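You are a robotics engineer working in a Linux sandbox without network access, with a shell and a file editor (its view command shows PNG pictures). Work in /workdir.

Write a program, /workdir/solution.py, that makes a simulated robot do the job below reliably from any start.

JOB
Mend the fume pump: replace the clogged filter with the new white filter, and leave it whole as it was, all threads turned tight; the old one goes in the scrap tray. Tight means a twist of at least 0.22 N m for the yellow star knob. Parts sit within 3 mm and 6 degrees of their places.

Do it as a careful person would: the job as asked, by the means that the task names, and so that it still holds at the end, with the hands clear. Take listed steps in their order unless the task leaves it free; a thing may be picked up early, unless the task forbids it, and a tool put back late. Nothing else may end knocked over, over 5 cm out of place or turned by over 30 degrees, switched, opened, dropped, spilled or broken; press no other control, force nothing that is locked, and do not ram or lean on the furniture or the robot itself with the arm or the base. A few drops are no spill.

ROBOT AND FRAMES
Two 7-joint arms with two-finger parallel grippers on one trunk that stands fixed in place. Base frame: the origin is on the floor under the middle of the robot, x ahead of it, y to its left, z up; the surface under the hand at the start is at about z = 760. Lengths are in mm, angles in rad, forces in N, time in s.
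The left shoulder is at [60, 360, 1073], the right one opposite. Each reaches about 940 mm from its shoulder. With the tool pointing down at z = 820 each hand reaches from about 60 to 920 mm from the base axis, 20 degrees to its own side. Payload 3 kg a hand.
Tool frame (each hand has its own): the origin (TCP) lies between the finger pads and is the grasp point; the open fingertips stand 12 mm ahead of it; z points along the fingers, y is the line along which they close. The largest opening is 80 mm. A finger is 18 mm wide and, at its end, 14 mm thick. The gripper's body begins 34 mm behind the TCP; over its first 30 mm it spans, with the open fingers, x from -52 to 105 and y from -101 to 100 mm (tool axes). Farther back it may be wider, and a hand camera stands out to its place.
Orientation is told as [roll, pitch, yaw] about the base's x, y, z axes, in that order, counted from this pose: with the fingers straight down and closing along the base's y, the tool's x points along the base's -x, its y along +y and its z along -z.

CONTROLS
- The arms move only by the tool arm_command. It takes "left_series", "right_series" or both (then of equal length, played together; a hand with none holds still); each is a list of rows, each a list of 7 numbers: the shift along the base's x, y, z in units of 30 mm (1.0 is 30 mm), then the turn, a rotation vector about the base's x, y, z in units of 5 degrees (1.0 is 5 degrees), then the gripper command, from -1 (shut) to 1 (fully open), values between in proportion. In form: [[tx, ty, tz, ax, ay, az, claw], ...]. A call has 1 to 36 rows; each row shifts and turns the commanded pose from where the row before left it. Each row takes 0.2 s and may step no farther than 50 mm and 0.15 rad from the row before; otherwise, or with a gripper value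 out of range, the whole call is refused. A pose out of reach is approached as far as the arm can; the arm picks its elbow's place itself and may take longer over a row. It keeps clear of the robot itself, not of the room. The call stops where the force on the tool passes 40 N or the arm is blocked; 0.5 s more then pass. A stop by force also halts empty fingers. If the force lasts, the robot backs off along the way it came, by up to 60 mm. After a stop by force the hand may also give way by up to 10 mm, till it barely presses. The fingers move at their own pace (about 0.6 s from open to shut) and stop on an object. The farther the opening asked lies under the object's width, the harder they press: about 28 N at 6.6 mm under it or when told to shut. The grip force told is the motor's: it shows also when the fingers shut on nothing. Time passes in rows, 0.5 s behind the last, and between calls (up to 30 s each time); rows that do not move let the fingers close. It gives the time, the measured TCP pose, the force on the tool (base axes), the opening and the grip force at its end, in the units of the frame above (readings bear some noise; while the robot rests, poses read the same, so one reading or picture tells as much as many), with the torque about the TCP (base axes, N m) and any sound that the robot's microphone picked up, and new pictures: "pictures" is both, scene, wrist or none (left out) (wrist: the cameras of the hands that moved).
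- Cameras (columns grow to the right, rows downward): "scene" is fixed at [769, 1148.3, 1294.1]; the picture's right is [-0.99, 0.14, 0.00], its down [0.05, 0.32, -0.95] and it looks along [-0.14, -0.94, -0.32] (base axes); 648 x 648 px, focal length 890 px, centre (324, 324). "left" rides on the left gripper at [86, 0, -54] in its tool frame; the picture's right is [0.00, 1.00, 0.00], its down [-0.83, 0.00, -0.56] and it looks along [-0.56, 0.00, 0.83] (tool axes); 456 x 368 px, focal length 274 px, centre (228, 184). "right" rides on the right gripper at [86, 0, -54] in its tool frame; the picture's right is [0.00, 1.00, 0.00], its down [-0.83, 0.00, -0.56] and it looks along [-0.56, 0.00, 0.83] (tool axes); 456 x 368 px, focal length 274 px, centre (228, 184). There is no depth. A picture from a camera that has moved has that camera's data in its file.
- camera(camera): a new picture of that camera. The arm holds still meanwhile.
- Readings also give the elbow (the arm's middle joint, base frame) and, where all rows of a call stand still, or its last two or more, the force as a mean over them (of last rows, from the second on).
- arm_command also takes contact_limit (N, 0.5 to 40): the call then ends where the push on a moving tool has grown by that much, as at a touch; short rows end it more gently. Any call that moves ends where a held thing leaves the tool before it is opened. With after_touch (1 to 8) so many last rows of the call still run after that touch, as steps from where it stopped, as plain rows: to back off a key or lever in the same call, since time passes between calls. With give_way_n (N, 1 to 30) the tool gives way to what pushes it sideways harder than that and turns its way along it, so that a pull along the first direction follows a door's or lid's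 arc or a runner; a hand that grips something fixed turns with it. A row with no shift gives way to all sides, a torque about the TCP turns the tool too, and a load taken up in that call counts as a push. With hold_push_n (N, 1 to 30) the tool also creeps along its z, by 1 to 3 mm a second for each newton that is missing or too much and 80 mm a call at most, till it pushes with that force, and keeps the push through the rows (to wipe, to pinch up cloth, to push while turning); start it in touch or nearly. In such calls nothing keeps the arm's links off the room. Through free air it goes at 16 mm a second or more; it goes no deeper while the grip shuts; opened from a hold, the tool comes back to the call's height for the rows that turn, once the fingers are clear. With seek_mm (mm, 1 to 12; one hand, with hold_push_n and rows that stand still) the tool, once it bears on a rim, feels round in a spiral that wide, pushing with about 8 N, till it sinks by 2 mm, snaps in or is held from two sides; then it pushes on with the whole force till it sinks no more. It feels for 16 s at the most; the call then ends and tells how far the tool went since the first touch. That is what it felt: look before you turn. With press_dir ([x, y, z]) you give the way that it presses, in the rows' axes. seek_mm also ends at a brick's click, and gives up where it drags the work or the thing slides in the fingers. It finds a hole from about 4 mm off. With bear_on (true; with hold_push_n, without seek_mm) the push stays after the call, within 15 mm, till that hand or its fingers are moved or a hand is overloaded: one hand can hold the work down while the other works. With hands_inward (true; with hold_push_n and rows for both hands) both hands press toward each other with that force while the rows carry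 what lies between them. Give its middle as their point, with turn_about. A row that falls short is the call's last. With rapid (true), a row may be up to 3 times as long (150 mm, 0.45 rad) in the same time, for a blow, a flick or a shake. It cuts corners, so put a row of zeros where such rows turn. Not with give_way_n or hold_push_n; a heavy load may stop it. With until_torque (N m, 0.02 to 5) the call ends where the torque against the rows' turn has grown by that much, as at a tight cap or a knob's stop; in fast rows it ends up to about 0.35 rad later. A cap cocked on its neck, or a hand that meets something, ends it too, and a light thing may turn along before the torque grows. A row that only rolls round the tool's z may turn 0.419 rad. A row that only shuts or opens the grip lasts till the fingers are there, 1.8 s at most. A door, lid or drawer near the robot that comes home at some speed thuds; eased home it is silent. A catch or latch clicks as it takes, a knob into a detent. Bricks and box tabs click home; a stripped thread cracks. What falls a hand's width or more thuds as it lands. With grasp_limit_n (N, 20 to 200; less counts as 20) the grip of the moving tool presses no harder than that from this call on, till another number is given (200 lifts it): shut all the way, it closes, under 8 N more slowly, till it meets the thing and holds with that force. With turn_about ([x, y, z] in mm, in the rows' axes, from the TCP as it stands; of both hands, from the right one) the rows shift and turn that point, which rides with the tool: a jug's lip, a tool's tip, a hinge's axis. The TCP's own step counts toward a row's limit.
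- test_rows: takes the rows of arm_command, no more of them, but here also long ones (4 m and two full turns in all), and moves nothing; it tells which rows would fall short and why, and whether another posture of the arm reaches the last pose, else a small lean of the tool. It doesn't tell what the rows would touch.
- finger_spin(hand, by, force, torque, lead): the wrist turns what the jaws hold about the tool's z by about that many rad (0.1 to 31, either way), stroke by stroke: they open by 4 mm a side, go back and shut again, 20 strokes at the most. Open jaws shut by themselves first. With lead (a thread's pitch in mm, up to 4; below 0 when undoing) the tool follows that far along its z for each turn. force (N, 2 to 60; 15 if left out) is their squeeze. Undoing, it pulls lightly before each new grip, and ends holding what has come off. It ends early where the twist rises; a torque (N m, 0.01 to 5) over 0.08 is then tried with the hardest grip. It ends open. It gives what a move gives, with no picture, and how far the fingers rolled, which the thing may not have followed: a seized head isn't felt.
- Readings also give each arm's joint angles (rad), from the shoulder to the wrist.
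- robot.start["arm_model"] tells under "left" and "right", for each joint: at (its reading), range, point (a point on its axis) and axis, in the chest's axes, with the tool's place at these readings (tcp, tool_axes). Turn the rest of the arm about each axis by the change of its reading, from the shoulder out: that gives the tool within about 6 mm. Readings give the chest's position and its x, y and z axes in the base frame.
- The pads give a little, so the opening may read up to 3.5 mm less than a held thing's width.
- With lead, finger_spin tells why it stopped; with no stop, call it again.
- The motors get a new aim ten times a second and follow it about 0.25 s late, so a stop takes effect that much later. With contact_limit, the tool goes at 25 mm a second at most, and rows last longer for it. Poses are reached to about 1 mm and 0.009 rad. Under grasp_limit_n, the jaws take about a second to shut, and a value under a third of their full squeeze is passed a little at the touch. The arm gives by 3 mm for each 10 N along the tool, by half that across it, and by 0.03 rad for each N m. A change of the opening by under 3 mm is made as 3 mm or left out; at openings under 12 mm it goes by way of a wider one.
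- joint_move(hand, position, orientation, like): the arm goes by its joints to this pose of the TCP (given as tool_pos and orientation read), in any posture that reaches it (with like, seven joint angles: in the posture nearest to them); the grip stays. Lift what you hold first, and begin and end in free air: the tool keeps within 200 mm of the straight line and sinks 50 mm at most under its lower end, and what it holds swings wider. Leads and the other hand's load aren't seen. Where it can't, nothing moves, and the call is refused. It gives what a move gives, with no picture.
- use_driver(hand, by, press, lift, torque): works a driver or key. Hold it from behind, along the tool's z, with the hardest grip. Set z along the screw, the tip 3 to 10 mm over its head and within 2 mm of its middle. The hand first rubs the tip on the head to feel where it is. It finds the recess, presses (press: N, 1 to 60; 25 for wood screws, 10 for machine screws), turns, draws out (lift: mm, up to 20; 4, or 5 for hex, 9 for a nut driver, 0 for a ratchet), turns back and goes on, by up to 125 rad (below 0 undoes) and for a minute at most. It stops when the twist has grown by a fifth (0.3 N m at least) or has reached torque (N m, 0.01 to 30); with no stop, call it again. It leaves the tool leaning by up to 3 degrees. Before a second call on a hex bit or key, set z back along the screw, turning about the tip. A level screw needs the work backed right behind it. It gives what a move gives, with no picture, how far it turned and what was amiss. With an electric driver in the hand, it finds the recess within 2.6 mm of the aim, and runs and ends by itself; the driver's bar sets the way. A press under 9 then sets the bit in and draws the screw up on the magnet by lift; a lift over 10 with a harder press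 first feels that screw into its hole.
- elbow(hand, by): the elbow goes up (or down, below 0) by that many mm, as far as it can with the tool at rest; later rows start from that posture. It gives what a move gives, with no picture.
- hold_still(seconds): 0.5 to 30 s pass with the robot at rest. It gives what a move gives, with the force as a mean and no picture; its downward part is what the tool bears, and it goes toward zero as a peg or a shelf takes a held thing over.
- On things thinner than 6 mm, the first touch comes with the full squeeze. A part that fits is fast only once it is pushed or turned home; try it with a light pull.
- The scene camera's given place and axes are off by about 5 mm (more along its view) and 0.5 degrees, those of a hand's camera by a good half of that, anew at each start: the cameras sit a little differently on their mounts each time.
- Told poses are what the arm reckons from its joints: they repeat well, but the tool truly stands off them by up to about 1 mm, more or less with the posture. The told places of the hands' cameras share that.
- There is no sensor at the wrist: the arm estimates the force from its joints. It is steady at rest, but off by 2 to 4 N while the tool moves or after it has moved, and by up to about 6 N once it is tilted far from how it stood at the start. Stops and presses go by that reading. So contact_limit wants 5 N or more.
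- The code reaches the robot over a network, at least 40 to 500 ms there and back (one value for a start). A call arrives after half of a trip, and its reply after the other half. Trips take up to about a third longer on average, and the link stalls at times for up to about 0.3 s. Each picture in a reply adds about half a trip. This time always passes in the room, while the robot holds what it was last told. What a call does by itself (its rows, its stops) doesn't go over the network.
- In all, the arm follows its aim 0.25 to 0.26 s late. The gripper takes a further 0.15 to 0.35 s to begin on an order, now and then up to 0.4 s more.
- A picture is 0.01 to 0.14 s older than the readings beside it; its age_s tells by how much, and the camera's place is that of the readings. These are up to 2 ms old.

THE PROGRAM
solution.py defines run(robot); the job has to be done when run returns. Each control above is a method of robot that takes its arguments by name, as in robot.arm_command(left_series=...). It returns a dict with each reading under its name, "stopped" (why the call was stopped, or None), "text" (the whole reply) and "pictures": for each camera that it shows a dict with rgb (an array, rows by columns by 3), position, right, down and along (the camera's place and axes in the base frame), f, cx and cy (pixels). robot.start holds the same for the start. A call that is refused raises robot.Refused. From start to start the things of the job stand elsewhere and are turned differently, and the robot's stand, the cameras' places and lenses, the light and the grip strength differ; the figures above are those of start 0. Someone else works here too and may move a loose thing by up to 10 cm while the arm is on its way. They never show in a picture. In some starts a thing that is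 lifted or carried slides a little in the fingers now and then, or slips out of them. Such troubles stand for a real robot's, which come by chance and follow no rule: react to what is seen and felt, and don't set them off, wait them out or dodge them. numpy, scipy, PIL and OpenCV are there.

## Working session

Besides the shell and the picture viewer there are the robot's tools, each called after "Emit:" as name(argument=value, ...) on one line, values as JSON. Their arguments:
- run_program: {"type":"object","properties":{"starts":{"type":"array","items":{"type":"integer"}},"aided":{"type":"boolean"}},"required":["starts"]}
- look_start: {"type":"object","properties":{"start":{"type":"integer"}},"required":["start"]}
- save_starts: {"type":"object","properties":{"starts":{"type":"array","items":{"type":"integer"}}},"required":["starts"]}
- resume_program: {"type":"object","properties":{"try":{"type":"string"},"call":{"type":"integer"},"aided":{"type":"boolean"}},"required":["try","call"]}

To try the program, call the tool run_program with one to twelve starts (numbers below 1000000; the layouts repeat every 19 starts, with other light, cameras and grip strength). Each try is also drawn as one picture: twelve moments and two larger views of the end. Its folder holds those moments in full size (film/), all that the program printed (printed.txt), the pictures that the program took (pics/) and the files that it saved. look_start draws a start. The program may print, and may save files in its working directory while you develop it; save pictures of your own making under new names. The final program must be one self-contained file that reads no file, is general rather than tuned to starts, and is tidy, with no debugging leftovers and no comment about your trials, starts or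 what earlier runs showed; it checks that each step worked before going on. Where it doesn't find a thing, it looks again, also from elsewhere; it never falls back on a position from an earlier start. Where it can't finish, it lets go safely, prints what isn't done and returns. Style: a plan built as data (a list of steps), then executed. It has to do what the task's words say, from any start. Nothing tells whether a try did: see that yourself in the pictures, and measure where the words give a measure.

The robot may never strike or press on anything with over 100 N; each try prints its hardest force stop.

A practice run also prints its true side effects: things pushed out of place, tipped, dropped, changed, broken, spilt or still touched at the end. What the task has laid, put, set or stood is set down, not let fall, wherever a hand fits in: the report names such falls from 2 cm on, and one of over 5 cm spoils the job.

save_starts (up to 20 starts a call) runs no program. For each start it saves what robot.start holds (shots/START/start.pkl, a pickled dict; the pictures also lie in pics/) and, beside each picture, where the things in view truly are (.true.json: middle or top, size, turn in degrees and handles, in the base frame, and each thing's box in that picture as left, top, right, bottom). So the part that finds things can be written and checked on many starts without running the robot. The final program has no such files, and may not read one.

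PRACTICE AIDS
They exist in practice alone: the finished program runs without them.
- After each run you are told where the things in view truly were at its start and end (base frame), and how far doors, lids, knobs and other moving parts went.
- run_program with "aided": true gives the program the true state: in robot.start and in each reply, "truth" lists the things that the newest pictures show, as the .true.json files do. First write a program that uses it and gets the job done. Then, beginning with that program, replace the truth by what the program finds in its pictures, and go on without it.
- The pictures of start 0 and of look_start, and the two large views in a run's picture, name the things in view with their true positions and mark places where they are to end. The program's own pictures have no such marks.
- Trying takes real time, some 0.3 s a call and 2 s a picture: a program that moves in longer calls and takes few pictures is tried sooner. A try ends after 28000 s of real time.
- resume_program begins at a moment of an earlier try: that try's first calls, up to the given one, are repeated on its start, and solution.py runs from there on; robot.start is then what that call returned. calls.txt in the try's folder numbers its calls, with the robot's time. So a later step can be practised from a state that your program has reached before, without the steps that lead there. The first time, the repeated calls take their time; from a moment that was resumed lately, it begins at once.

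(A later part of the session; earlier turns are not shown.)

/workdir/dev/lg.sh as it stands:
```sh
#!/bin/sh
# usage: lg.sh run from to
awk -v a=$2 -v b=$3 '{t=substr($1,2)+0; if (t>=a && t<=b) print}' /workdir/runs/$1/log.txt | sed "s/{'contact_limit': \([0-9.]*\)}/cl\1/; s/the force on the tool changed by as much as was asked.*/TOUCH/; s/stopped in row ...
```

View /workdir/runs/012_start0/film.png

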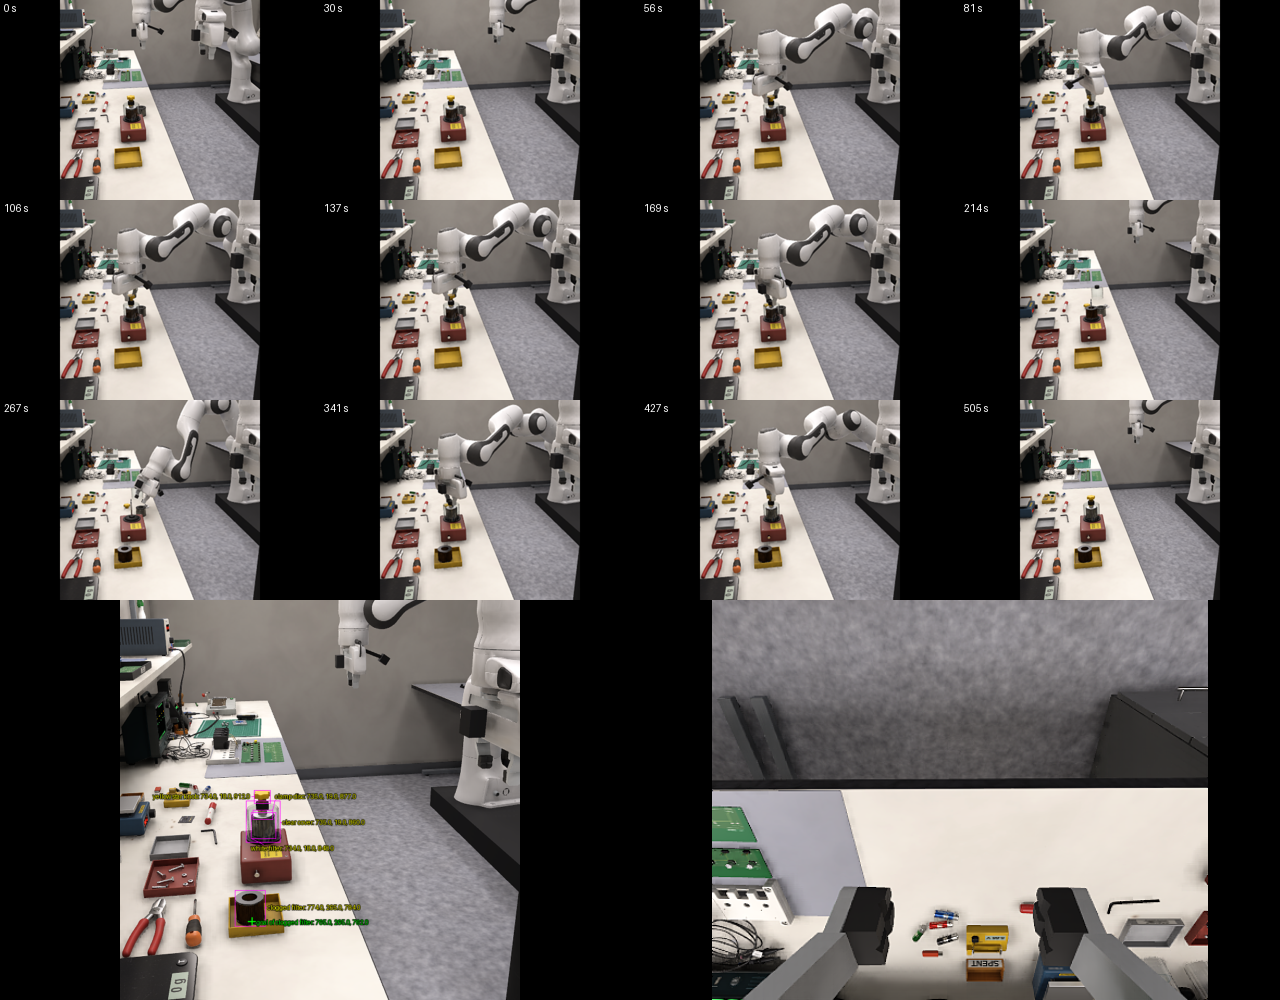

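```bash
cd /workdir/dev; ./lg.sh 012_start105 318 440 175 | sed "s/{'hold_push_n': 8,'seek_mm': 4,'press_dir': \[0,0,-1\]}/SEEK/"
```

```text
[318.6 #121] r 14 [691.4,-256.5,851.9] [ 0.1 -29.8 9.9] F [3.3,0.3,2.5] T -0.11 gap 77.0 
[319.7 #122] pic 24 right [691.3,-256.6,851.7] gap 77.0
[319.7 #122] seek_near white filter [ 689.6 -257.5 781.6] head 0 tilt 0.0 r=0.74 (0.1s) TRUE [692.0,-257.0,782.0] yaw -141.0 tilt 0
[321.1 #123] r 1 [689.8,-257.2,836.9] [ 0.1 -29.8 9.9] F [2.3,0.7,2.3] T -0.11 gap 77.0 
[323.6 #124] r 8 cl8 [689.7,-257.4,805.8] [ 0.1 -29.8 9.9] F [4.2,1.5,2.7] T -0.3 gap 77.0 
[325.6 #125] r 1 [689.6,-257.5,805.6] [ 0.1 -29.7 9.9] F [4.2,1.4,2.7] T -0.3 gap 51.1 
[328.7 #126] r 11 [696.6,-106.0,977.9] [ 0.1 -29.6 22.2] F [2.9,0.8,1.0] T -0.08 gap 51.1 
[329.8 #127] pic 25 right [696.6,-105.5,977.6] gap 51.1
[329.8 #127] seek_held white filter [ 697.1 -105.2 952.8] head 12 tilt 0.1 r=0.61 (0.9s) TRUE [699.0,-105.0,954.0] yaw -129.0 tilt 0
[329.8 #127] seek_near fume pump [783.7 -80.5 835.5] head 1 tilt 0.0 r=0.77 (0.0s) TRUE [786.0,-44.0,836.0] yaw -90.0 tilt 0
[332.5 #128] r 3 [783.4,-80.2,979.0] [ -0.2 -29.3 22. ] F [0.1,0.5,1.1] T -0.09 gap 51.1 
[333.6 #129] pic 26 right [783.5,-80.2,977.8] gap 51.1
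[333.6 #129] seek_held white filter [784.4 -80. 953.1] head 12 tilt 0.8 r=0.67 (0.7s) TRUE [786.0,-80.0,955.0] yaw -129.0 tilt 0
[335.6 #130] r 1 [783.4,-80.1,966.3] [ 0.2 -29.7 21.8] F [4.0,0.7,2.8] T 0.0 gap 51.1 
[341.8 #131] r 26 cl7.0 [783.6,-80.2,871.4] [ 0.2 -29.7 21.8] F [2.8,-0.3,3.4] T -0.12 gap 51.1 row26 TOUCH
[343.3 #132] r 1 [783.6,-80.3,871.4] [ 0.2 -29.7 21.8] F [2.6,-0.3,2.9] T -0.13 gap 67.1 
[344.6 #133] r 2 [782.5,-80.4,915.4] [ 0.2 -29.7 21.8] F [3.4,0.7,1.4] T -0.11 gap 67.1 
[345.7 #134] pic 27 right [782.8,-80.6,916.3] gap 67.1
[345.7 #134] seek_near fume pump [783.7 -81.5 835.5] head 1 tilt 0.0 r=0.71 (0.0s) TRUE [786.0,-44.0,836.0] yaw -90.0 tilt 0
[345.7 #134] seek_near white filter [783.3 -80.5 847.6] head 12 tilt 0.0 r=0.50 (0.1s) TRUE [786.0,-80.0,848.0] yaw -129.0 tilt 0
[345.7 #134] STEP put the clamp disc back
[351.2 #135] r 21 [785.8,-637.2,822.1] [ 0.1 0.2 -0.4] F [1.4,1.6,-0.1] T -0.08 gap 44.1 
[352.3 #136] pic 28 right [785.6,-637.2,821.2] gap 44.1
[352.3 #136] seek_near clamp disc [ 785.7 -637.2 766.9] head -22 tilt 0.0 r=0.72 (0.1s) TRUE [788.0,-638.0,767.0] yaw -112.0 tilt 0
[353.7 #137] r 1 [785.9,-637.4,806.6] [ 0.1 0.2 -0.4] F [2.0,1.3,1.1] T 0.08 gap 44.1 
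[356.2 #138] r 8 cl8 [785.9,-637.3,776.1] [ 0.1 0.2 -0.4] F [1.8,-0.6,1.8] T -0.06 gap 44.1 
[358.4 #139] r 1 [785.8,-637.3,776.0] [ 0.1 0.2 -0.4] F [1.7,-0.7,1.7] T -0.05 gap 17.8 
[364.6 #140] r 23 [797.7,-66.7,949.2] [ 0.2 0.3 22.1] F [2.7,-0.3,-0.8] T -0.14 gap 17.8 
[366.5 #141] pic 29 right [797.6,-65.9,948.0] gap 17.8
[366.5 #141] seek_held clamp disc [797.7 -66. 938.8] head 1 tilt 0.2 r=0.80 (0.7s) TRUE [800.0,-66.0,939.0] yaw -90.0 tilt 0
[366.5 #141] seek_near fume pump [785.2 -80.5 835.5] head 0 tilt 0.0 r=0.75 (0.0s) TRUE [786.0,-44.0,836.0] yaw -90.0 tilt 0
[368.6 #142] r 1 [785.1,-80.6,948.0] [ 0.1 0.4 21.6] F [2.6,2.3,2.9] T -0.07 gap 17.8 
[369.6 #143] pic 30 right [785.2,-80.9,948.5] gap 17.8
[369.6 #143] seek_held clamp disc [784.8 -81.4 939.3] head 0 tilt 0.3 r=0.79 (0.5s) TRUE [787.0,-81.0,939.0] yaw -90.0 tilt 0
[371.5 #144] r 1 [785.5,-80.6,936.5] [ 0.1 0.4 21.6] F [0.5,1.5,0.6] T -0.1 gap 17.8 
[373.5 #145] r 15 cl7.0 [785.1,-80.5,926.0] [ 0.1 0.4 21.6] F [-0.1,1.4,2.0] T -0.06 gap 17.8 row5 TOUCH
[374.9 #146] r 12 cl7.0 [785.2,-80.6,926.1] [ 0.1 0.4 21.6] F [0.2,1.9,1.5] T -0.11 gap 17.8 row2 TOUCH
[376.0 #147] pic 31 right [785.2,-80.5,926.1] gap 17.8
[376.0 #147] seek_held clamp disc [785.5 -80.9 916.9] head 0 tilt 0.3 r=0.79 (0.3s) TRUE [787.0,-80.0,917.0] yaw -90.0 tilt 1
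[381.6 #148] r 2 SEEK [783.6,-81.0,885.8] [ 0. 0. 21.6] F [2.3,0.4,4.8] T 0.03 gap 17.8 row2 it sank and bears again,or is hel
[383.1 #149] r 3 cl7.0 [784.0,-80.8,894.3] [ 0. 0. 21.6] F [1.7,-0.5,-0.2] T -0.13 gap 17.8 
[383.1 #149] PRINT Trouble with the step 'put the clamp disc back': the clamp disc does not go down the stud to its seat.
[383.1 #149] STEP put the clamp disc back
[385.8 #150] r 9 cl10 [783.6,-80.9,935.3] [ 0. 0. 21.6] F [1.2,-0.2,-1.3] T -0.09 gap 17.8 
[391.4 #151] r 23 [787.0,-636.1,824.1] [-0.2 0.2 -1.1] F [0.3,1.1,1.3] T -0.06 gap 17.8 
[392.4 #152] pic 32 right [786.8,-636.0,823.7] gap 17.8
[392.4 #152] seek_held clamp disc [ 786.9 -636.5 814.4] head -22 tilt 0.3 r=0.78 (0.3s) TRUE [789.0,-637.0,815.0] yaw -113.0 tilt 0
[394.1 #153] r 1 [787.2,-636.0,812.2] [-0.2 0.2 -1.1] F [-0.2,0.8,0.6] T -0.02 gap 17.8 
[397.2 #154] r 11 cl7.0 [787.2,-636.4,775.8] [-0.1 0.3 -1.1] F [2.5,1.3,1.6] T 0.04 gap 17.8 row11 TOUCH
[398.7 #155] r 1 [787.3,-636.4,775.8] [-0.1 0.3 -1. ] F [2.6,1.3,1.8] T 0.06 gap 33.8 
[400.1 #156] r 2 [787.3,-635.7,821.4] [-0.2 0.2 -1. ] F [1.1,2.0,-0.2] T -0.09 gap 33.8 
[401.2 #157] pic 33 right [787.3,-636.0,820.7] gap 33.8
[401.2 #157] seek_near clamp disc [ 787.4 -636.5 766.9] head -22 tilt 0.0 r=0.72 (0.0s) TRUE [789.0,-637.0,767.0] yaw -113.0 tilt 0
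[403.1 #158] r 1 [788.6,-635.5,821.5] [-0.1 0.3 -1.1] F [0.0,1.5,0.3] T -0.11 gap 43.9 
[404.2 #159] pic 34 right [788.6,-635.5,821.5] gap 43.9
[404.2 #159] seek_near clamp disc [ 787. -636.4 766.9] head -22 tilt 0.0 r=0.68 (0.0s) TRUE [789.0,-637.0,767.0] yaw -113.0 tilt 0
[405.6 #160] r 1 [788.1,-634.8,807.1] [-0.1 0.2 -1.1] F [3.0,0.7,0.9] T -0.07 gap 43.9 
[408.1 #161] r 8 cl8 [788.3,-635.3,776.4] [-0.1 0.3 -1. ] F [2.0,2.8,3.3] T -0.03 gap 43.9 
[410.1 #162] r 1 [788.0,-635.8,775.9] [ 0.2 0.1 -1. ] F [3.1,2.4,2.5] T -0.12 gap 17.8 
[415.6 #163] r 23 [798.6,-65.4,949.0] [-0.1 0.2 21.6] F [2.0,-1.6,1.9] T -0.07 gap 17.8 
[416.7 #164] pic 35 right [798.2,-64.2,948.4] gap 17.8
[416.7 #164] seek_held clamp disc [797.6 -64.8 939.3] head 1 tilt 0.3 r=0.78 (0.3s) TRUE [800.0,-64.0,940.0] yaw -90.0 tilt 0
[416.7 #164] seek_near fume pump [785. -80.4 835.5] head 0 tilt 0.0 r=0.75 (0.0s) TRUE [786.0,-44.0,836.0] yaw -90.0 tilt 0
[418.4 #165] r 1 [786.2,-78.3,948.3] [ 0. 0.2 21.2] F [2.6,1.4,0.9] T 0.0 gap 17.8 
[419.5 #166] pic 36 right [786.5,-78.6,948.5] gap 17.8
[419.5 #166] seek_held clamp disc [785.8 -79.4 939.4] head 0 tilt 0.3 r=0.76 (0.4s) TRUE [788.0,-79.0,940.0] yaw -91.0 tilt 0
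[421.2 #167] r 1 [786.7,-78.3,937.0] [ 0. 0.2 21.2] F [1.6,-0.3,1.7] T -0.07 gap 17.8 
[423.1 #168] r 15 cl7.0 [786.5,-78.1,926.8] [ 0. 0.2 21.2] F [2.5,1.3,2.6] T -0.02 gap 17.8 row5 TOUCH
[424.8 #169] r 13 cl7.0 [786.5,-78.1,926.8] [ 0. 0.2 21.2] F [1.8,1.1,2.1] T -0.06 gap 17.8 row3 TOUCH
[425.9 #170] pic 37 right [786.5,-78.1,926.8] gap 17.8
[425.9 #170] seek_held clamp disc [785.9 -78.8 917.6] head 0 tilt 0.3 r=0.76 (0.3s) TRUE [788.0,-78.0,918.0] yaw -91.0 tilt 1
[433.8 #171] r 2 SEEK [784.0,-80.7,885.6] [ 0. -0.4 21.2] F [0.6,0.1,2.1] T 0.04 gap 17.8 row2 it sank and bears again,or is h
[435.3 #172] r 3 cl7.0 [784.2,-80.6,894.0] [ 0. -0.4 21.2] F [1.3,0.0,-1.8] T 0.09 gap 17.8 
[435.3 #172] PRINT Trouble with the step 'put the clamp disc back': the clamp disc does not go down the stud to its seat.
[435.3 #172] STEP put the clamp disc back
[438.0 #173] r 9 cl10 [784.3,-80.8,935.7] [ 0. -0.5 21.2] F [1.3,-0.6,-1.1] T 0.04 gap 17.8 
```

```bash
cd /workdir/dev; F="s/{'hold_push_n': 8,'seek_mm': 4,'press_dir': \[0,0,-1\]}/SEEK/; s/{'give_way_n': 2,'until_torque': 0.35}/GW/;s/{'give_way_n': 2}/gw/"; ./lg.sh 012_start105 560 660 175 | sed "$F" | cut -c1-140; echo ...; ./lg.sh 012_start105 740 770 175 | sed "$F"| cut -c1-140
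```

```text
[563.6 #229] r 28 cl7.0 [782.8,-80.5,900.6] [ 0.1 -0.1 21.2] F [1.8,0.4,2.6] T -0.1 gap 26.8 row28 TOUCH
[564.9 #230] r 1 [781.8,-80.7,900.0] [-0.2 0.3 21.2] F [2.5,1.1,0.8] T -0.14 gap 42.8 
[566.2 #231] r 2 [782.2,-80.3,945.4] [-0.2 0.2 21.2] F [1.2,-0.3,-0.1] T 0.02 gap 42.8 
[567.3 #232] pic 53 right [782.2,-80.5,945.1] gap 42.8
[567.3 #232] seek_near fume pump [784.8 -80.5 835.5] head 0 tilt 0.0 r=0.74 (0.0s) TRUE [786.0,-44.0,836.0] yaw -90.0 tilt 0
[567.3 #232] seek_near clear cover [784. -80.3 860.2] head 1 tilt 0.0 r=0.74 (0.0s) TRUE [786.0,-80.0,861.0] yaw -90.0 tilt 0
[567.3 #232] STEP screw the knob on tight
[571.4 #233] r 14 [802.6,-327.4,821.7] [0. 0. 3.1] F [2.8,1.7,0.3] T -0.13 gap 58.0 
[572.5 #234] pic 54 right [802.8,-327.4,821.7] gap 58.0
[572.5 #234] seek_near knob [ 804.4 -327.6 770.7] head 2 tilt 0.0 r=0.85 (0.1s) TRUE [807.0,-328.0,771.0] yaw -118.0 tilt 0
[574.0 #235] r 1 [803.8,-327.6,806.9] [ 0. -0.1 2.3] F [1.3,-0.4,2.0] T -0.01 gap 58.0 
[576.4 #236] r 8 cl8 [802.9,-327.4,776.2] [0. 0. 2.3] F [1.8,1.1,2.4] T -0.01 gap 58.0 
[577.9 #237] r 1 [803.0,-327.4,776.4] [0. 0. 2.3] F [1.9,1.1,2.5] T -0.01 gap 30.8 
[581.6 #238] r 14 [795.8,-65.9,949.1] [-0.2 -0.1 21.4] F [1.8,0.3,1.0] T 0.02 gap 30.8 
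[582.7 #239] pic 55 right [795.7,-65.4,948.7] gap 30.8
[582.7 #239] seek_held knob [796.4 -65.1 943. ] head 21 tilt 0.1 r=0.86 (0.3s) TRUE [799.0,-65.0,943.0] yaw -99.0 tilt 0
[582.7 #239] seek_near fume pump [785. -80.2 835.5] head 0 tilt 0.0 r=0.72 (0.0s) TRUE [786.0,-44.0,836.0] yaw -90.0 tilt 0
[588.7 #240] r 23 [784.5,-78.9,948.8] [ -0.1 0. -169.6] F [1.1,1.9,0.4] T 0.01 gap 30.8 
[589.8 #241] pic 56 right [784.8,-79.0,948.7] gap 30.8
[589.8 #241] seek_held knob [783.7 -78.7 942.9] head -169 tilt 0.2 r=0.86 (0.3s) TRUE [782.0,-80.0,943.0] yaw 71.0 tilt 0
[591.5 #242] r 1 [784.9,-79.4,937.5] [ -0.1 0. -169. ] F [2.4,1.4,1.6] T 0.01 gap 30.8 
[593.3 #243] r 6 cl7.0 [785.1,-79.5,927.5] [ -0.1 0. -168.9] F [1.7,0.4,3.2] T 0.07 gap 30.8 row5 TOUCH
[594.8 #244] r 3 cl7.0 [785.1,-79.4,927.5] [ -0.1 0. -168.9] F [2.0,0.5,2.6] T 0.01 gap 30.8 row3 TOUCH
[595.8 #245] pic 57 right [785.1,-79.4,927.5] gap 30.8
[595.8 #245] seek_held knob [784.3 -79. 921.7] head -170 tilt 0.2 r=0.78 (0.3s) TRUE [783.0,-81.0,922.0] yaw 71.0 tilt 0
[606.0 #246] r 2 SEEK [788.6,-79.4,923.3] [ 0.2 0. -168.9] F [-1.1,-0.9,0.8] T -0.03 gap 30.8 row2 it sank and bears again,or 
[607.6 #247] r 3 cl7.0 [788.5,-79.4,923.1] [ 0.1 -0.3 -168.9] F [2.3,-0.1,1.1] T -0.04 gap 30.8 row3 TOUCH
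[615.3 #248] r 32 {'hold_push_n': 5,'until_torque': 0.35} [789.2,-80.1,922.5] [ 0. -0.3 -41.4] F [2.0,-4.8,6.5] T 0.08 gap 30.8 
[617.3 #249] r 10 cl6 [789.0,-80.2,922.6] [ 0. -0.3 -41.4] F [1.5,-3.2,3.0] T 0.06 gap 30.8 row5 TOUCH
[618.3 #250] r 1 [789.0,-80.2,922.6] [ 0. -0.4 -41.4] F [2.1,-5.5,3.2] T 0.07 gap 30.8 
[619.9 #251] r 2 GW [789.2,-80.0,922.5] [ 0. -0.2 -47.7] F [0.2,-1.9,0.8] T -0.14 gap 30.8 row2 TORQUE
[621.4 #252] r 1 [789.2,-79.9,922.5] [ 0. -0.2 -47.7] F [0.5,0.0,0.8] T -0.16 gap 47.7 
[624.7 #253] r 12 [784.4,-80.7,923.4] [ 0.1 0. -167.2] F [0.9,2.3,0.8] T -0.06 gap 47.7 
[626.7 #254] r 1 [785.1,-83.7,923.2] [ 0.3 0. -167.8] F [1.4,-4.8,1.6] T 0.1 gap 33.7 
[630.8 #255] r 12 GW [787.1,-90.5,924.0] [ -2. -1.9 -48.9] F [-2.9,-8.8,2.5] T 0.02 gap 32.0 
[632.7 #256] r 1 [787.0,-90.3,924.2] [ -2.1 -2.2 -48.9] F [1.3,0.6,-0.8] T 0.05 gap 48.1 
[636.0 #257] r 12 [785.9,-82.1,923.3] [ 0.5 0.3 -168.2] F [0.4,1.3,0.9] T 0.05 gap 48.1 
[638.0 #258] r 1 [787.2,-85.8,923.2] [ 0.4 0. -168.7] F [0.8,-4.3,1.3] T -0.06 gap 32.2 
[644.2 #259] r 12 GW [780.5,-88.7,922.4] [ 1.2 0.2 -48.6] F [5.4,6.0,3.0] T 0.05 gap 31.9 
[646.3 #260] r 1 [781.4,-88.8,922.3] [ 1. 0.2 -48.7] F [0.8,0.0,1.5] T 0.08 gap 47.9 
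[649.6 #261] r 12 [783.5,-89.0,923.0] [ 0.3 0.2 -167.9] F [2.2,1.8,1.6] T -0.03 gap 47.9 
[651.6 #262] r 1 [785.0,-93.2,923.0] [ -0.2 0. -168.8] F [0.7,-6.1,1.9] T 0.05 gap 31.0 
[656.2 #263] r 12 GW [786.0,-94.0,922.1] [ -0.2 0.1 -48.8] F [2.8,-1.9,0.6] T -0.08 gap 31.0 
[657.7 #264] r 1 [785.7,-92.3,923.4] [ -0.7 -0.1 -48.8] F [0.2,1.7,-0.6] T -0.07 gap 47.9 
...
[742.2 #307] r 12 [785.5,-93.0,918.3] [ 0.1 0.3 -168.1] F [3.2,1.6,1.5] T 0.0 gap 47.9 
[744.2 #308] r 1 [785.8,-93.5,919.0] [ 0.2 0.4 -168.6] F [2.1,0.1,1.7] T -0.02 gap 31.0 
[745.6 #309] r 2 GW [785.8,-93.6,918.9] [ 0.2 0.4 171.5] F [3.0,-0.9,-0.1] T 0.01 gap 31.0 
[746.9 #310] r 2 GW [785.8,-93.8,918.9] [ 0.1 0.2 151.7] F [2.9,1.4,-0.3] T -0.01 gap 31.0 
[748.3 #311] r 2 GW [785.7,-94.0,918.8] [ 0. 0. 131.8] F [-1.2,-0.6,-0.1] T 0.1 gap 31.0 
[749.6 #312] r 2 GW [785.7,-94.1,918.5] [ 0. 0. 111.3] F [1.6,-1.6,1.9] T 0.09 gap 31.0 
[751.0 #313] r 2 GW [785.6,-94.2,918.4] [ 0. 0. 92.] F [-2.1,-2.2,3.0] T 0.21 gap 31.0 
[752.3 #314] r 2 GW [785.6,-94.2,918.4] [ 0. 0. 88.2] F [2.5,-0.4,0.4] T 0.1 gap 31.0 
[753.9 #315] r 2 GW [785.5,-94.2,918.4] [ 0. 0. 71.8] F [-0.6,0.4,2.1] T -0.51 gap 31.0 row2 TORQUE
[755.3 #316] r 2 GW [785.5,-94.2,918.4] [ 0. 0. 71.1] F [3.7,3.2,3.2] T -0.52 gap 31.0 row2 TORQUE
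[756.8 #317] r 2 GW [785.5,-94.2,918.4] [ 0.1 0. 70.1] F [0.9,2.8,2.4] T -0.24 gap 31.0 row2 TORQUE
[758.1 #318] r 2 GW [785.5,-94.2,918.4] [ 0. 0.1 67.8] F [1.6,0.3,2.3] T 0.46 gap 31.0 
[759.4 #319] r 2 GW [785.3,-94.2,918.3] [-0.1 0. 63.9] F [3.6,-0.6,0.9] T 0.6 gap 31.0 
[760.8 #320] r 2 GW [785.2,-94.2,918.2] [-0.6 -0.1 59.9] F [2.9,-0.3,-0.3] T 0.82 gap 30.8 
[762.1 #321] r 1 [785.1,-94.0,918.3] [-0.6 -0.2 58.6] F [2.0,1.8,-0.5] T 0.11 gap 47.9 
[763.4 #322] r 2 [785.3,-94.3,963.2] [ 0. -0.1 58.6] F [2.1,1.2,0.7] T -0.12 gap 47.9 
[764.5 #323] pic 58 right [785.4,-94.3,963.5] gap 47.9
[764.5 #323] seek_near fume pump None r=0.00 (0.0s) TRUE [791.0,-58.0,836.0] yaw -99.0 tilt 0
[764.5 #323] seek_near knob [784. -96. 911.7] head 60 tilt 0.0 r=0.70 (0.1s) TRUE [785.0,-94.0,912.0] yaw 0.0 tilt 0
[768.5 #324] r 14 [429.4,-480.7,1090.7] [ 0. -0.2 -1.4] F [3.1,1.5,-0.6] T 0.0 gap 47.9 
[768.5 #324] PRINT The pump is mended.
```

```bash
cd /workdir/dev; F="s/{'hold_push_n': 8,'seek_mm': 4,'press_dir': \[0,0,-1\]}/SEEK/; s/{'give_way_n': 2,'until_torque': 0.35}/GW/;s/{'give_way_n': 2}/gw/"; ./lg.sh 012_start9 497 523 175 | sed "$F" | cut -c1-150; echo ...; ./lg.sh 012_start9 555 590 175 | sed "$F"| cut -c1-150;  echo ...; ./lg.sh 012_start9 795 825 175 | sed "$F"| cut -c1-140
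```

```text
[497.0 #198] pic 35 right [795.9,-238.4,821.8] gap 58.3
[497.0 #198] seek_near knob [ 796.6 -237.6 770.7] head 129 tilt 0.0 r=0.87 (0.1s) TRUE [798.0,-237.0,771.0] yaw -110.0 tilt 0
[498.3 #199] r 1 [795.7,-238.0,807.5] [ 0.1 -15. 9.2] F [0.2,0.8,-0.7] T -0.06 gap 58.3 
[500.7 #200] r 8 cl8 [796.1,-237.7,776.4] [ 0.1 -15. 9.2] F [-1.6,0.1,-0.8] T 0.03 gap 58.3 
[502.8 #201] r 1 [796.1,-237.7,776.4] [ 0.1 -15. 9.2] F [-1.6,0.1,-0.7] T 0.04 gap 31.0 
[506.5 #202] r 14 [767.2,19.7,948.5] [ 0.3 -15. 28.1] F [-0.2,-0.1,-0.6] T 0.01 gap 31.0 
[507.6 #203] pic 36 right [767.2,19.2,948.6] gap 31.0
[507.6 #203] seek_held knob [767.4 19.4 942.8] head 148 tilt 0.2 r=0.77 (0.3s) TRUE [769.0,20.0,943.0] yaw -91.0 tilt 0
[507.6 #203] seek_near fume pump [783.4 18.2 835.5] head -1 tilt 0.0 r=0.74 (0.0s) TRUE [784.0,56.0,836.0] yaw -91.0 tilt 0
[510.4 #204] r 8 [782.4,17.1,948.9] [ 0.4 -15.4 87. ] F [-1.0,0.8,-0.6] T 0.03 gap 31.0 
[511.4 #205] pic 37 right [782.3,17.1,949.3] gap 31.0
[511.4 #205] seek_held knob [782.4 16.5 943.4] head -151 tilt 0.2 r=0.67 (0.3s) TRUE [782.0,19.0,944.0] yaw -32.0 tilt 0
[512.8 #206] r 1 [782.3,18.3,936.4] [ 0.3 -15.2 87.5] F [0.1,-0.1,-1.2] T 0.0 gap 31.0 
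[514.8 #207] r 6 cl7.0 [783.6,16.4,923.3] [ 0.1 -15.1 87.5] F [-1.2,-0.6,-3.8] T 0.12 gap 31.0 row6 TOUCH
[518.9 #208] r 16 {'hold_push_n': 5,'until_torque': 0.35} [785.1,16.0,927.4] [ 0.1 -15.1 -25. ] F [-2.6,1.4,3.1] T 0.04 gap 31.0 
[521.7 #209] r 10 cl6 [785.7,14.8,939.0] [ 0.2 -15.2 -25. ] F [-1.2,0.5,-1.6] T -0.13 gap 31.0 
[521.7 #209] PRINT Trouble with the step 'screw the knob on tight': the knob has not caught the thread.
[521.7 #209] STEP screw the knob on tight
...
[559.6 #228] r 17 {'hold_push_n': 5,'until_torque': 0.35} [782.5,19.1,923.4] [ 0.3 -15.2 -32.7] F [-4.3,1.0,4.4] T 0.01 gap 31.0 
[561.5 #229] r 10 cl6 [782.5,19.1,923.5] [ 0.2 -15.2 -32.7] F [-1.5,2.3,0.0] T 0.04 gap 31.0 row6 TOUCH
[562.4 #230] r 1 [782.6,19.2,923.5] [ 0.1 -15.2 -32.7] F [-5.4,2.0,0.1] T 0.01 gap 31.0 
[564.3 #231] r 1 [782.6,19.1,923.4] [ 0.1 -15.2 -32.7] F [-1.6,-0.3,-0.2] T 0.05 gap 48.0 
[568.6 #232] r 17 [784.5,16.2,923.9] [ -0.5 -15.2 87.7] F [-0.4,0.5,-1.1] T 0.0 gap 48.0 
[570.7 #233] r 1 [783.6,16.2,923.4] [ -0.5 -15.2 87.6] F [-4.5,-1.7,-0.7] T -0.01 gap 31.0 
[574.9 #234] r 17 GW [782.2,19.4,923.4] [ -0.6 -15.2 -32.3] F [-0.9,2.7,-1.9] T 0.08 gap 31.0 
[576.6 #235] r 1 [782.3,19.4,923.5] [ -0.6 -15.2 -32.4] F [-0.4,-0.3,-1.7] T -0.04 gap 48.0 
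[580.8 #236] r 17 [783.4,16.4,924.6] [ -0.1 -14.9 88.1] F [-1.1,0.6,-1.3] T -0.02 gap 48.0 
[582.6 #237] r 1 [783.8,16.4,924.4] [ -0.1 -14.9 87.8] F [1.7,1.3,-0.8] T 0.0 gap 30.7 
[587.0 #238] r 18 GW [782.4,18.7,924.3] [ 0.1 -14.9 -32.4] F [0.0,4.0,-0.6] T 0.09 gap 30.7 
[588.5 #239] r 1 [782.7,17.5,925.4] [ 0.1 -14.9 -32.4] F [-1.6,0.1,-0.7] T 0.0 gap 47.7 
...
[795.5 #320] r 17 [784.7,14.5,919.0] [ -0.1 -15. 87.7] F [-0.8,0.6,-0.5] T 0.03 gap 48.0 
[797.6 #321] r 1 [785.2,14.6,919.2] [ 0. -15.1 87.5] F [3.2,2.2,0.0] T 0.01 gap 30.7 
[799.2 #322] r 4 GW [785.3,14.5,919.2] [ 0. -15.1 67.8] F [1.4,1.8,0.1] T 0.03 gap 30.7 
[801.1 #323] r 4 GW [785.5,14.4,919.1] [ 0. -15.1 48. ] F [2.4,4.2,0.0] T 0.07 gap 30.7 
[802.5 #324] r 4 GW [786.2,14.2,919.0] [ 0.1 -15.1 44.7] F [-3.3,1.7,-0.7] T -0.24 gap 30.7 row3 TORQUE
[803.7 #325] r 2 GW [786.2,14.0,919.0] [ 0.1 -15.1 41.6] F [0.2,1.1,-0.1] T 0.26 gap 30.7 
[804.9 #326] r 2 GW [785.9,14.0,919.0] [ 0. -15.1 37.5] F [0.8,-1.3,-1.1] T 0.18 gap 30.7 
[806.1 #327] r 2 GW [785.0,14.0,919.0] [ 0. -14.9 33.3] F [-7.5,-7.1,1.1] T 0.43 gap 31.0 
[807.5 #328] r 2 GW [784.9,13.9,918.9] [ 0.2 -14.9 31.1] F [-2.3,2.2,-0.6] T -0.14 gap 31.0 row2 TORQUE
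[808.7 #329] r 2 GW [784.8,13.8,918.9] [ 0.2 -14.9 30.8] F [-4.5,-3.9,0.9] T -0.26 gap 30.7 row2 TORQUE
[809.9 #330] r 2 GW [784.5,13.8,918.9] [ 0.1 -14.8 27.8] F [-5.1,-4.1,1.1] T 0.43 gap 31.0 
[811.1 #331] r 2 GW [783.6,13.7,918.8] [ 0.1 -14.5 23.8] F [-5.3,-0.2,0.0] T 0.46 gap 31.0 
[812.2 #332] r 2 GW [784.3,13.4,919.0] [ 0.2 -14.7 23.4] F [1.8,1.8,-0.9] T 0.44 gap 31.0 row2 TORQUE
[813.4 #333] r 2 GW [783.6,13.6,919.0] [ 0.3 -14.6 20.5] F [-2.2,-5.0,-0.7] T 0.29 gap 31.0 
[814.9 #334] r 1 [784.1,13.6,919.1] [ 0.3 -14.6 19.5] F [-1.3,0.1,-1.2] T 0.01 gap 48.0 
[816.0 #335] r 2 [784.0,13.7,963.7] [ 0.4 -14.6 19.5] F [-1.7,0.2,-1.1] T -0.06 gap 48.0 
[817.0 #336] pic 43 right [784.1,13.8,964.0] gap 48.0
[817.0 #336] seek_near fume pump [792.5 15. 835.5] head -4 tilt 0.0 r=0.20 (0.0s) TRUE [790.0,50.0,836.0] yaw -101.0 tilt 0
[817.0 #336] seek_near knob [781.3 13.7 911.7] head 143 tilt 0.0 r=0.66 (0.1s) TRUE [783.0,13.0,912.0] yaw -100.0 tilt 0
[821.5 #337] r 16 [430.3,-479.8,1091.2] [ 0.1 -0.2 -1.1] F [-0.6,-0.3,-1.0] T -0.07 gap 48.0 
[821.5 #337] PRINT The pump is mended.
```

```bash
cd /workdir/dev; F="s/{'hold_push_n': 8,'seek_mm': 4,'press_dir': \[0,0,-1\]}/SEEK/; s/{'give_way_n': 2,'until_torque': 0.35}/GW/;s/{'give_way_n': 2}/gw/"; ./lg.sh 012_start9 522 530 175 | sed "$F" | cut -c1-150;  ./lg.sh 012_start9 548 560 175 | sed "$F" | cut -c1-150; for s in 0 19 22 101 102 103 106 107; do echo "== $s"; grep -a -B4 -A1 "hold_push_n': 5" ../runs/012_start$s/log.txt | sed "s/{'contact_limit': \([0-9.]*\)}/cl\1/; s/the force on the tool changed by as much as was asked.*/TOUCH/; s/stopped in row \([0-9]*\) ([a-z]* hand): /row\1 /; s/yellow star //; s/  */ /g; s/, /,/g; s/{'hold_push_n': 5,'until_torque': 0.35}/PUSH/" | sed "$F" | cut -c1-125; done
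```

```text
[525.5 #210] r 15 [799.9,-238.5,821.9] [ 0. -15.8 9.1] F [-1.4,0.7,-0.9] T -0.07 gap 31.0 
[526.5 #211] pic 38 right [799.4,-238.5,821.1] gap 31.0
[526.5 #211] seek_held knob [ 802.8 -237.9 813.8] head 130 tilt 2.7 r=0.86 (0.3s) TRUE [801.0,-238.0,816.0] yaw -110.0 tilt 1
[527.9 #212] r 1 [796.3,-240.0,811.2] [ 0.1 -13.6 9.1] F [-1.3,-0.2,-1.1] T 0.03 gap 31.0 
[550.6 #224] r 8 [783.7,15.9,949.6] [ 0.1 -15.2 87.2] F [-1.4,0.3,-1.0] T -0.04 gap 31.0 
[551.6 #225] pic 42 right [783.6,16.0,949.7] gap 31.0
[551.6 #225] seek_held knob [783.5 16.7 943. ] head -151 tilt 0.2 r=0.67 (0.3s) TRUE [784.0,17.0,944.0] yaw -33.0 tilt 1
[553.0 #226] r 1 [783.6,16.2,939.0] [ 0.1 -15.3 87.6] F [-0.6,1.5,-1.3] T -0.04 gap 31.0 
[554.9 #227] r 6 cl7.0 [783.6,17.0,923.6] [ 0.3 -15.3 87.6] F [1.3,2.2,0.1] T 0.06 gap 31.0 row6 TOUCH
[559.6 #228] r 17 {'hold_push_n': 5,'until_torque': 0.35} [782.5,19.1,923.4] [ 0.3 -15.2 -32.7] F [-4.3,1.0,4.4] T 0.01 gap 31.0 
== 0
[364.6 #169] pic 37 right [736.0,20.9,948.5] gap 31.2
[364.6 #169] seek_held knob [734. 20.2 942.1] head -96 tilt 0.1 r=0.74 (0.4s) TRUE [734.0,20.0,943.0] yaw 79.0 tilt 0
[365.9 #170] r 1 [736.4,21.1,936.7] [ 0.4 -0.4 -161.2] F [0.1,0.1,2.3] T 0.03 gap 31.2 
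[367.6 #171] r 6 cl7.0 [737.3,20.0,922.9] [ 0.4 -0.4 -161.2] F [-1.8,-2.9,-1.4] T 0.07 gap 31.2 row6 TOUCH
[375.2 #172] r 32 PUSH [733.3,20.7,922.4] [ 0.2 -0.7 -33.4] F [0.1,-6.0,5.7] T 0.11 gap 31.2 
[376.4 #173] r 10 cl6 [733.3,20.7,922.4] [ 0.2 -0.6 -33.4] F [0.3,-3.5,1.4] T 0.09 gap 31.2 row3 TOUCH
== 19
[384.9 #173] pic 38 right [736.5,19.9,948.9] gap 31.1
[384.9 #173] seek_held knob [734.4 19.3 941.9] head -101 tilt 0.2 r=0.85 (0.3s) TRUE [734.0,20.0,943.0] yaw 79.0 tilt 1
[386.2 #174] r 1 [737.1,20.7,939.0] [ -0.1 -0.4 -161. ] F [-0.1,1.2,-0.4] T 0.05 gap 31.1 
[388.1 #175] r 6 cl7.0 [737.1,20.5,926.4] [ 0. -0.6 -161. ] F [2.9,-1.7,0.8] T 0.06 gap 31.1 row6 TOUCH
[395.4 #176] r 33 PUSH [733.7,20.3,923.2] [ 0.3 -0.7 -40.9] F [6.8,-3.6,3.9] T -0.05 gap 31.1 
[397.1 #177] r 10 cl6 [732.9,20.0,923.0] [ 0. -0.6 -41.3] F [4.2,-3.9,1.6] T -0.05 gap 31.1 row5 TOUCH
== 22
[439.2 #184] pic 42 right [585.3,20.5,949.0] gap 30.7
[439.2 #184] seek_held knob [585.1 20.8 943.1] head -95 tilt 0.3 r=0.75 (0.3s) TRUE [585.0,19.0,943.0] yaw 86.0 tilt 1
[440.8 #185] r 1 [585.3,21.9,937.2] [ 0.1 -0.3 -154. ] F [0.9,0.1,-0.5] T 0.13 gap 30.7 
[442.6 #186] r 6 cl7.0 [585.5,21.4,926.1] [ 0.1 -0.4 -154.1] F [1.1,-1.1,-0.2] T 0.21 gap 30.7 row5 TOUCH
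[450.7 #187] r 32 PUSH [588.0,19.7,922.9] [ -0.1 -0.3 -26.9] F [-2.6,-9.1,4.1] T 0.21 gap 30.7 
[452.1 #188] r 10 cl6 [588.0,19.7,922.9] [ -0.1 -0.3 -27. ] F [0.9,-0.7,-1.6] T 0.2 gap 30.7 row3 TOUCH
== 101
[372.6 #180] pic 40 right [735.2,17.2,927.9] gap 31.0
[372.6 #180] seek_held knob [732.7 16.4 921.5] head -102 tilt 0.4 r=0.79 (0.3s) TRUE [732.0,16.0,922.0] yaw 78.0 tilt 1
[382.6 #181] r 2 SEEK [738.7,20.4,923.6] [ -0.8 0.1 -161.5] F [1.8,1.5,-2.0] T 0.05 gap 31.0 row2 it sank and bears again,or 
[383.8 #182] r 3 cl7.0 [738.4,20.2,923.5] [ -0.7 0. -161.4] F [-2.0,-0.9,-0.4] T -0.04 gap 31.0 row3 TOUCH
[390.8 #183] r 32 PUSH [732.0,21.1,922.9] [ -0.3 0. -34. ] F [-7.9,-4.4,6.0] T 0.03 gap 31.0 
[391.5 #184] r 10 cl6 [732.0,21.1,922.9] [ -0.3 0. -34. ] F [-0.9,0.0,-1.5] T 0.02 gap 30.6 row1 TOUCH
== 102
[367.9 #174] pic 39 right [633.5,17.1,948.9] gap 30.6
[367.9 #174] seek_held knob [634.5 17.4 942.9] head -154 tilt 0.6 r=0.73 (0.4s) TRUE [633.0,17.0,943.0] yaw 23.0 tilt 1
[369.1 #175] r 1 [634.5,18.0,937.5] [ 0.1 1. -156.5] F [1.9,-0.1,1.8] T 0.14 gap 30.6 
[370.9 #176] r 6 cl7.0 [635.1,19.0,923.6] [ 0. 0.9 -156.5] F [3.5,0.0,-0.4] T 0.19 gap 30.6 row6 TOUCH
[378.0 #177] r 33 PUSH [637.0,18.4,922.8] [ 0. 0.9 -36.4] F [-3.0,1.4,4.7] T 0.19 gap 30.6 
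[379.6 #178] r 10 cl6 [637.0,18.4,922.8] [ 0. 0.9 -36.4] F [-1.9,1.9,1.3] T 0.19 gap 30.6 row5 TOUCH
== 103
[365.8 #171] pic 37 right [686.6,18.7,948.7] gap 31.1
[365.8 #171] seek_held knob [686.7 19.1 942.6] head -100 tilt 0.6 r=0.75 (0.3s) TRUE [686.0,18.0,943.0] yaw 81.0 tilt 0
[367.0 #172] r 1 [686.0,18.3,937.8] [ 0. -0.1 -158.9] F [0.6,-0.7,0.1] T 0.15 gap 31.1 
[368.9 #173] r 6 cl7.0 [685.9,19.9,923.5] [ 0. 0. -158.8] F [-1.6,1.0,0.5] T 0.18 gap 31.1 row6 TOUCH
[376.1 #174] r 33 PUSH [684.7,20.6,923.0] [ 0.1 -0.2 -38.9] F [-5.2,2.9,4.7] T 0.22 gap 31.1 
[377.8 #175] r 10 cl6 [684.7,20.6,923.0] [ 0.1 -0.2 -38.9] F [-2.2,2.5,-0.6] T 0.12 gap 31.1 row5 TOUCH
== 106
[387.7 #175] pic 38 right [636.7,-79.5,928.1] gap 30.7
[387.7 #175] seek_held knob [633.5 -80.1 922. ] head -103 tilt 0.1 r=0.73 (0.3s) TRUE [632.0,-81.0,922.0] yaw 77.0 tilt 0
[395.8 #176] r 2 SEEK [639.4,-78.9,923.9] [ 0. 0.1 -163.5] F [3.1,-1.9,-0.3] T -0.08 gap 30.7 row2 it sank and bears again,or
[397.1 #177] r 3 cl7.0 [639.4,-78.9,923.9] [ 0.1 0.1 -163.5] F [1.4,-2.7,0.6] T -0.11 gap 30.7 row3 TOUCH
[405.2 #178] r 33 PUSH [631.9,-76.9,923.6] [ -0.1 0.2 -43.4] F [-6.1,-1.8,3.4] T -0.11 gap 30.7 
[407.0 #179] r 10 cl6 [631.7,-76.9,923.6] [ 0. 0.1 -43.5] F [-3.9,-2.3,-0.5] T -0.06 gap 30.7 row6 TOUCH
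== 107
[370.2 #174] pic 38 right [736.9,-82.5,927.5] gap 30.7
[370.2 #174] seek_held knob [736.9 -81.7 921.7] head -168 tilt 0.2 r=0.75 (0.3s) TRUE [736.0,-82.0,922.0] yaw 73.0 tilt 0
[376.6 #175] r 2 SEEK [736.7,-80.3,923.4] [ 0. -0.2 -167.5] F [-4.4,-2.1,-1.5] T -0.02 gap 30.7 row2 it sank and bears again,
[377.9 #176] r 3 cl7.0 [736.7,-80.3,924.3] [ 0. -0.3 -167.4] F [-2.3,-2.3,-2.5] T -0.16 gap 30.7 row3 TOUCH
[388.3 #177] r 33 PUSH [736.6,-79.9,923.2] [ -0.4 -0.1 -47.3] F [-10.3,-5.2,4.3] T 0.09 gap 30.7 
[390.2 #178] r 10 cl6 [736.2,-79.8,923.1] [ -0.3 -0.1 -47.3] F [-6.9,-2.6,0.0] T 0.02 gap 30.7 row6 TOUCH
```

```bash
cd /workdir/dev; for s in 0 101 106 103; do echo "== $s"; grep -a CAL ../runs/012_start$s/log.txt | cut -c1-140;  grep -a -A10 "STEP screw the knob" ../runs/012_start$s/log.txt | head -12 | sed "s/{'contact_limit': \([0-9.]*\)}/cl\1/; s/yellow star //; s/  */ /g; s/, /,/g" | grep -v "pic\|STEP\|fume" | cut -c1-125; done
```

```text
== 0
[20.1 #9] CAL [-0.37, 0.57, 4.78, 0.03, -0.38, -0.01] [735.3  20.  760. ] -0.3 [0.93, 0.87, 0.92] TRUE [735.0, 20.0, 877.0] yaw -90.0 tilt 0
[229.9 #102] CAL [0.37, -1.92, 3.02, 0.16, 0.14, 0.04] [734.5  19.1 760. ] 0.0 [1.0, 1.0, 0.97] TRUE [645.0, -275.0, 767.0] yaw -82.0 tilt 0
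[347.7 #161] r 15 [746.7,-274.5,821.7] [ 0.3 -0.1 5.2] F [-0.6,0.0,1.5] T -0.07 gap 57.6 
[348.5 #162] seek_near knob [ 747.2 -274.4 770.7] head 66 tilt 0.0 r=0.77 (0.3s) TRUE [748.0,-274.0,771.0] yaw -113.0 tilt 0
[349.7 #163] r 1 [747.3,-274.2,807.4] [ 0.3 -0.3 6.1] F [-0.9,-0.8,0.5] T -0.02 gap 57.6 
[351.9 #164] r 8 cl8 [746.8,-274.5,777.0] [ 0.3 -0.2 6.1] F [0.4,0.4,1.5] T 0.09 gap 57.6 
[353.6 #165] r 1 [746.6,-274.6,776.2] [ 0.3 -0.2 6.1] F [-0.3,0.8,1.9] T 0.09 gap 31.2 
[357.2 #166] r 15 [748.3,36.6,948.1] [ 0.2 -0.4 29.7] F [0.0,-0.3,0.1] T -0.01 gap 31.2 
[358.0 #167] seek_held knob [748.9 37.8 941.6] head 91 tilt 0.1 r=0.82 (0.4s) TRUE [749.0,38.0,943.0] yaw -90.0 tilt 0
== 101
[20.0 #9] CAL [0.82, -2.35, -0.82, -0.21, 0.11, -0.06] [735.1  20.2 760. ] -0.2 [0.93, 0.87, 0.88] TRUE [735.0, 20.0, 877.0] yaw -90.0 tilt 
[225.9 #102] CAL [-0.63, 1.22, 5.1, 0.26, -0.02, -0.05] [734.9  19.9 760. ] -0.0 [0.8, 0.93, 0.88] TRUE [790.0, -220.0, 767.0] yaw -40.0 til
[352.5 #168] r 14 [686.5,-237.3,822.8] [-0.2 -0.3 10.1] F [-2.5,0.2,0.6] T -0.01 gap 58.3 
[353.2 #169] seek_near knob [ 689.4 -235.9 770.7] head 71 tilt 0.0 r=0.85 (0.3s) TRUE [690.0,-236.0,771.0] yaw -109.0 tilt 0
[354.4 #170] r 1 [686.9,-237.6,807.1] [-0.1 -0.3 10.1] F [-2.2,-1.5,1.3] T 0.09 gap 58.3 
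[356.5 #171] r 8 cl8 [686.7,-237.6,776.5] [-0.1 -0.3 10.1] F [-0.5,-0.1,0.6] T -0.1 gap 58.3 
[357.7 #172] r 1 [686.7,-237.6,776.4] [-0.1 -0.3 10.1] F [-0.4,-0.1,0.5] T -0.09 gap 31.0 
[361.1 #173] r 14 [747.0,34.5,949.3] [-0.2 -0.2 29.4] F [-2.4,-0.4,-0.1] T -0.14 gap 31.0 
[361.8 #174] seek_held knob [748.1 35.9 943.2] head 87 tilt 0.4 r=0.84 (0.3s) TRUE [750.0,37.0,943.0] yaw -91.0 tilt 0
== 106
[21.7 #9] CAL [0.16, -0.22, -5.27, -0.27, 0.01, -0.04] [634.6 -79.8 760. ] -0.2 [0.92, 0.88, 0.88] TRUE [635.0, -80.0, 877.0] yaw -90.0 tilt
[241.3 #102] CAL [-2.18, -1.33, -4.76, 0.07, -0.14, -0.09] [635.9 -80.4 760. ] 0.1 [0.9, 0.97, 0.91] TRUE [693.0, -334.0, 767.0] yaw -50.0 t
[365.1 #163] r 14 [587.3,-343.8,821.6] [0. 0.1 1. ] F [0.0,-0.1,1.0] T -0.14 gap 58.3 
[366.0 #164] seek_near knob [ 590.2 -342.8 770.7] head 63 tilt 0.0 r=0.80 (0.2s) TRUE [592.0,-342.0,771.0] yaw -118.0 tilt 0
[367.2 #165] r 1 [587.7,-342.9,806.9] [0.1 0. 3.1] F [-0.8,-0.1,-1.7] T 0.01 gap 58.3 
[369.6 #166] r 8 cl8 [587.6,-343.3,776.9] [0. 0.1 3. ] F [-0.4,-0.6,0.7] T 0.28 gap 58.3 
[371.4 #167] r 1 [587.6,-343.4,777.1] [0. 0. 3.] F [-0.3,-0.6,0.4] T 0.27 gap 30.7 
[375.1 #168] r 15 [647.7,-63.2,949.8] [-0.1 -0.2 26.9] F [0.8,-2.5,0.1] T -0.05 gap 30.7 
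[375.9 #169] seek_held knob [650.8 -61.6 942.2] head 86 tilt 0.1 r=0.79 (0.4s) TRUE [652.0,-61.0,943.0] yaw -93.0 tilt 0
== 103
[20.6 #9] CAL [-2.74, -2.9, 5.32, 0.02, 0.04, 0.08] [685.7  20.7 760. ] -0.1 [1.0, 0.92, 1.0] TRUE [685.0, 20.0, 877.0] yaw -90.0 tilt 0
[230.5 #102] CAL [0.98, -0.95, 3.33, -0.21, 0.1, 0.0] [685.5  18.5 760. ] 0.5 [1.0, 1.0, 0.86] TRUE [605.0, -190.0, 767.0] yaw -102.0 tilt 0
[349.1 #163] r 15 [634.6,-290.7,821.5] [0.3 0.4 6.8] F [0.6,0.1,0.0] T 0.2 gap 57.5 
[349.9 #164] seek_near knob [ 635.2 -289.2 770.7] head 67 tilt 0.0 r=0.86 (0.1s) TRUE [635.0,-290.0,771.0] yaw -113.0 tilt 0
[351.0 #165] r 1 [634.9,-290.8,807.2] [0.3 0.4 6.8] F [0.1,0.6,-0.1] T 0.1 gap 57.5 
[353.2 #166] r 8 cl8 [635.0,-291.0,776.6] [0.3 0.4 6.8] F [-0.5,0.3,-0.1] T 0.07 gap 57.5 
[354.6 #167] r 1 [634.9,-290.8,776.6] [0.3 0.3 6.8] F [-0.2,0.3,-0.1] T 0.11 gap 31.1 
[358.5 #168] r 16 [699.7,37.3,948.9] [ 0.2 0.3 31.8] F [-0.3,0.8,-1.2] T 0.23 gap 31.1 
[359.3 #169] seek_held knob [699.3 37.2 942.5] head 92 tilt 0.3 r=0.87 (0.3s) TRUE [700.0,37.0,943.0] yaw -88.0 tilt 0
```

```bash
cd /workdir/runs/012_start101; sed -n '1,3p;168,172p' calls.txt | cut -c1-300
```

```text
1 2.0 s arm_command
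2 3.4 s arm_command
3 4.2 s arm_command
168 352.5 s arm_command
169 353.2 s arm_command
170 354.4 s arm_command
171 356.5 s arm_command
172 357.7 s arm_command
```

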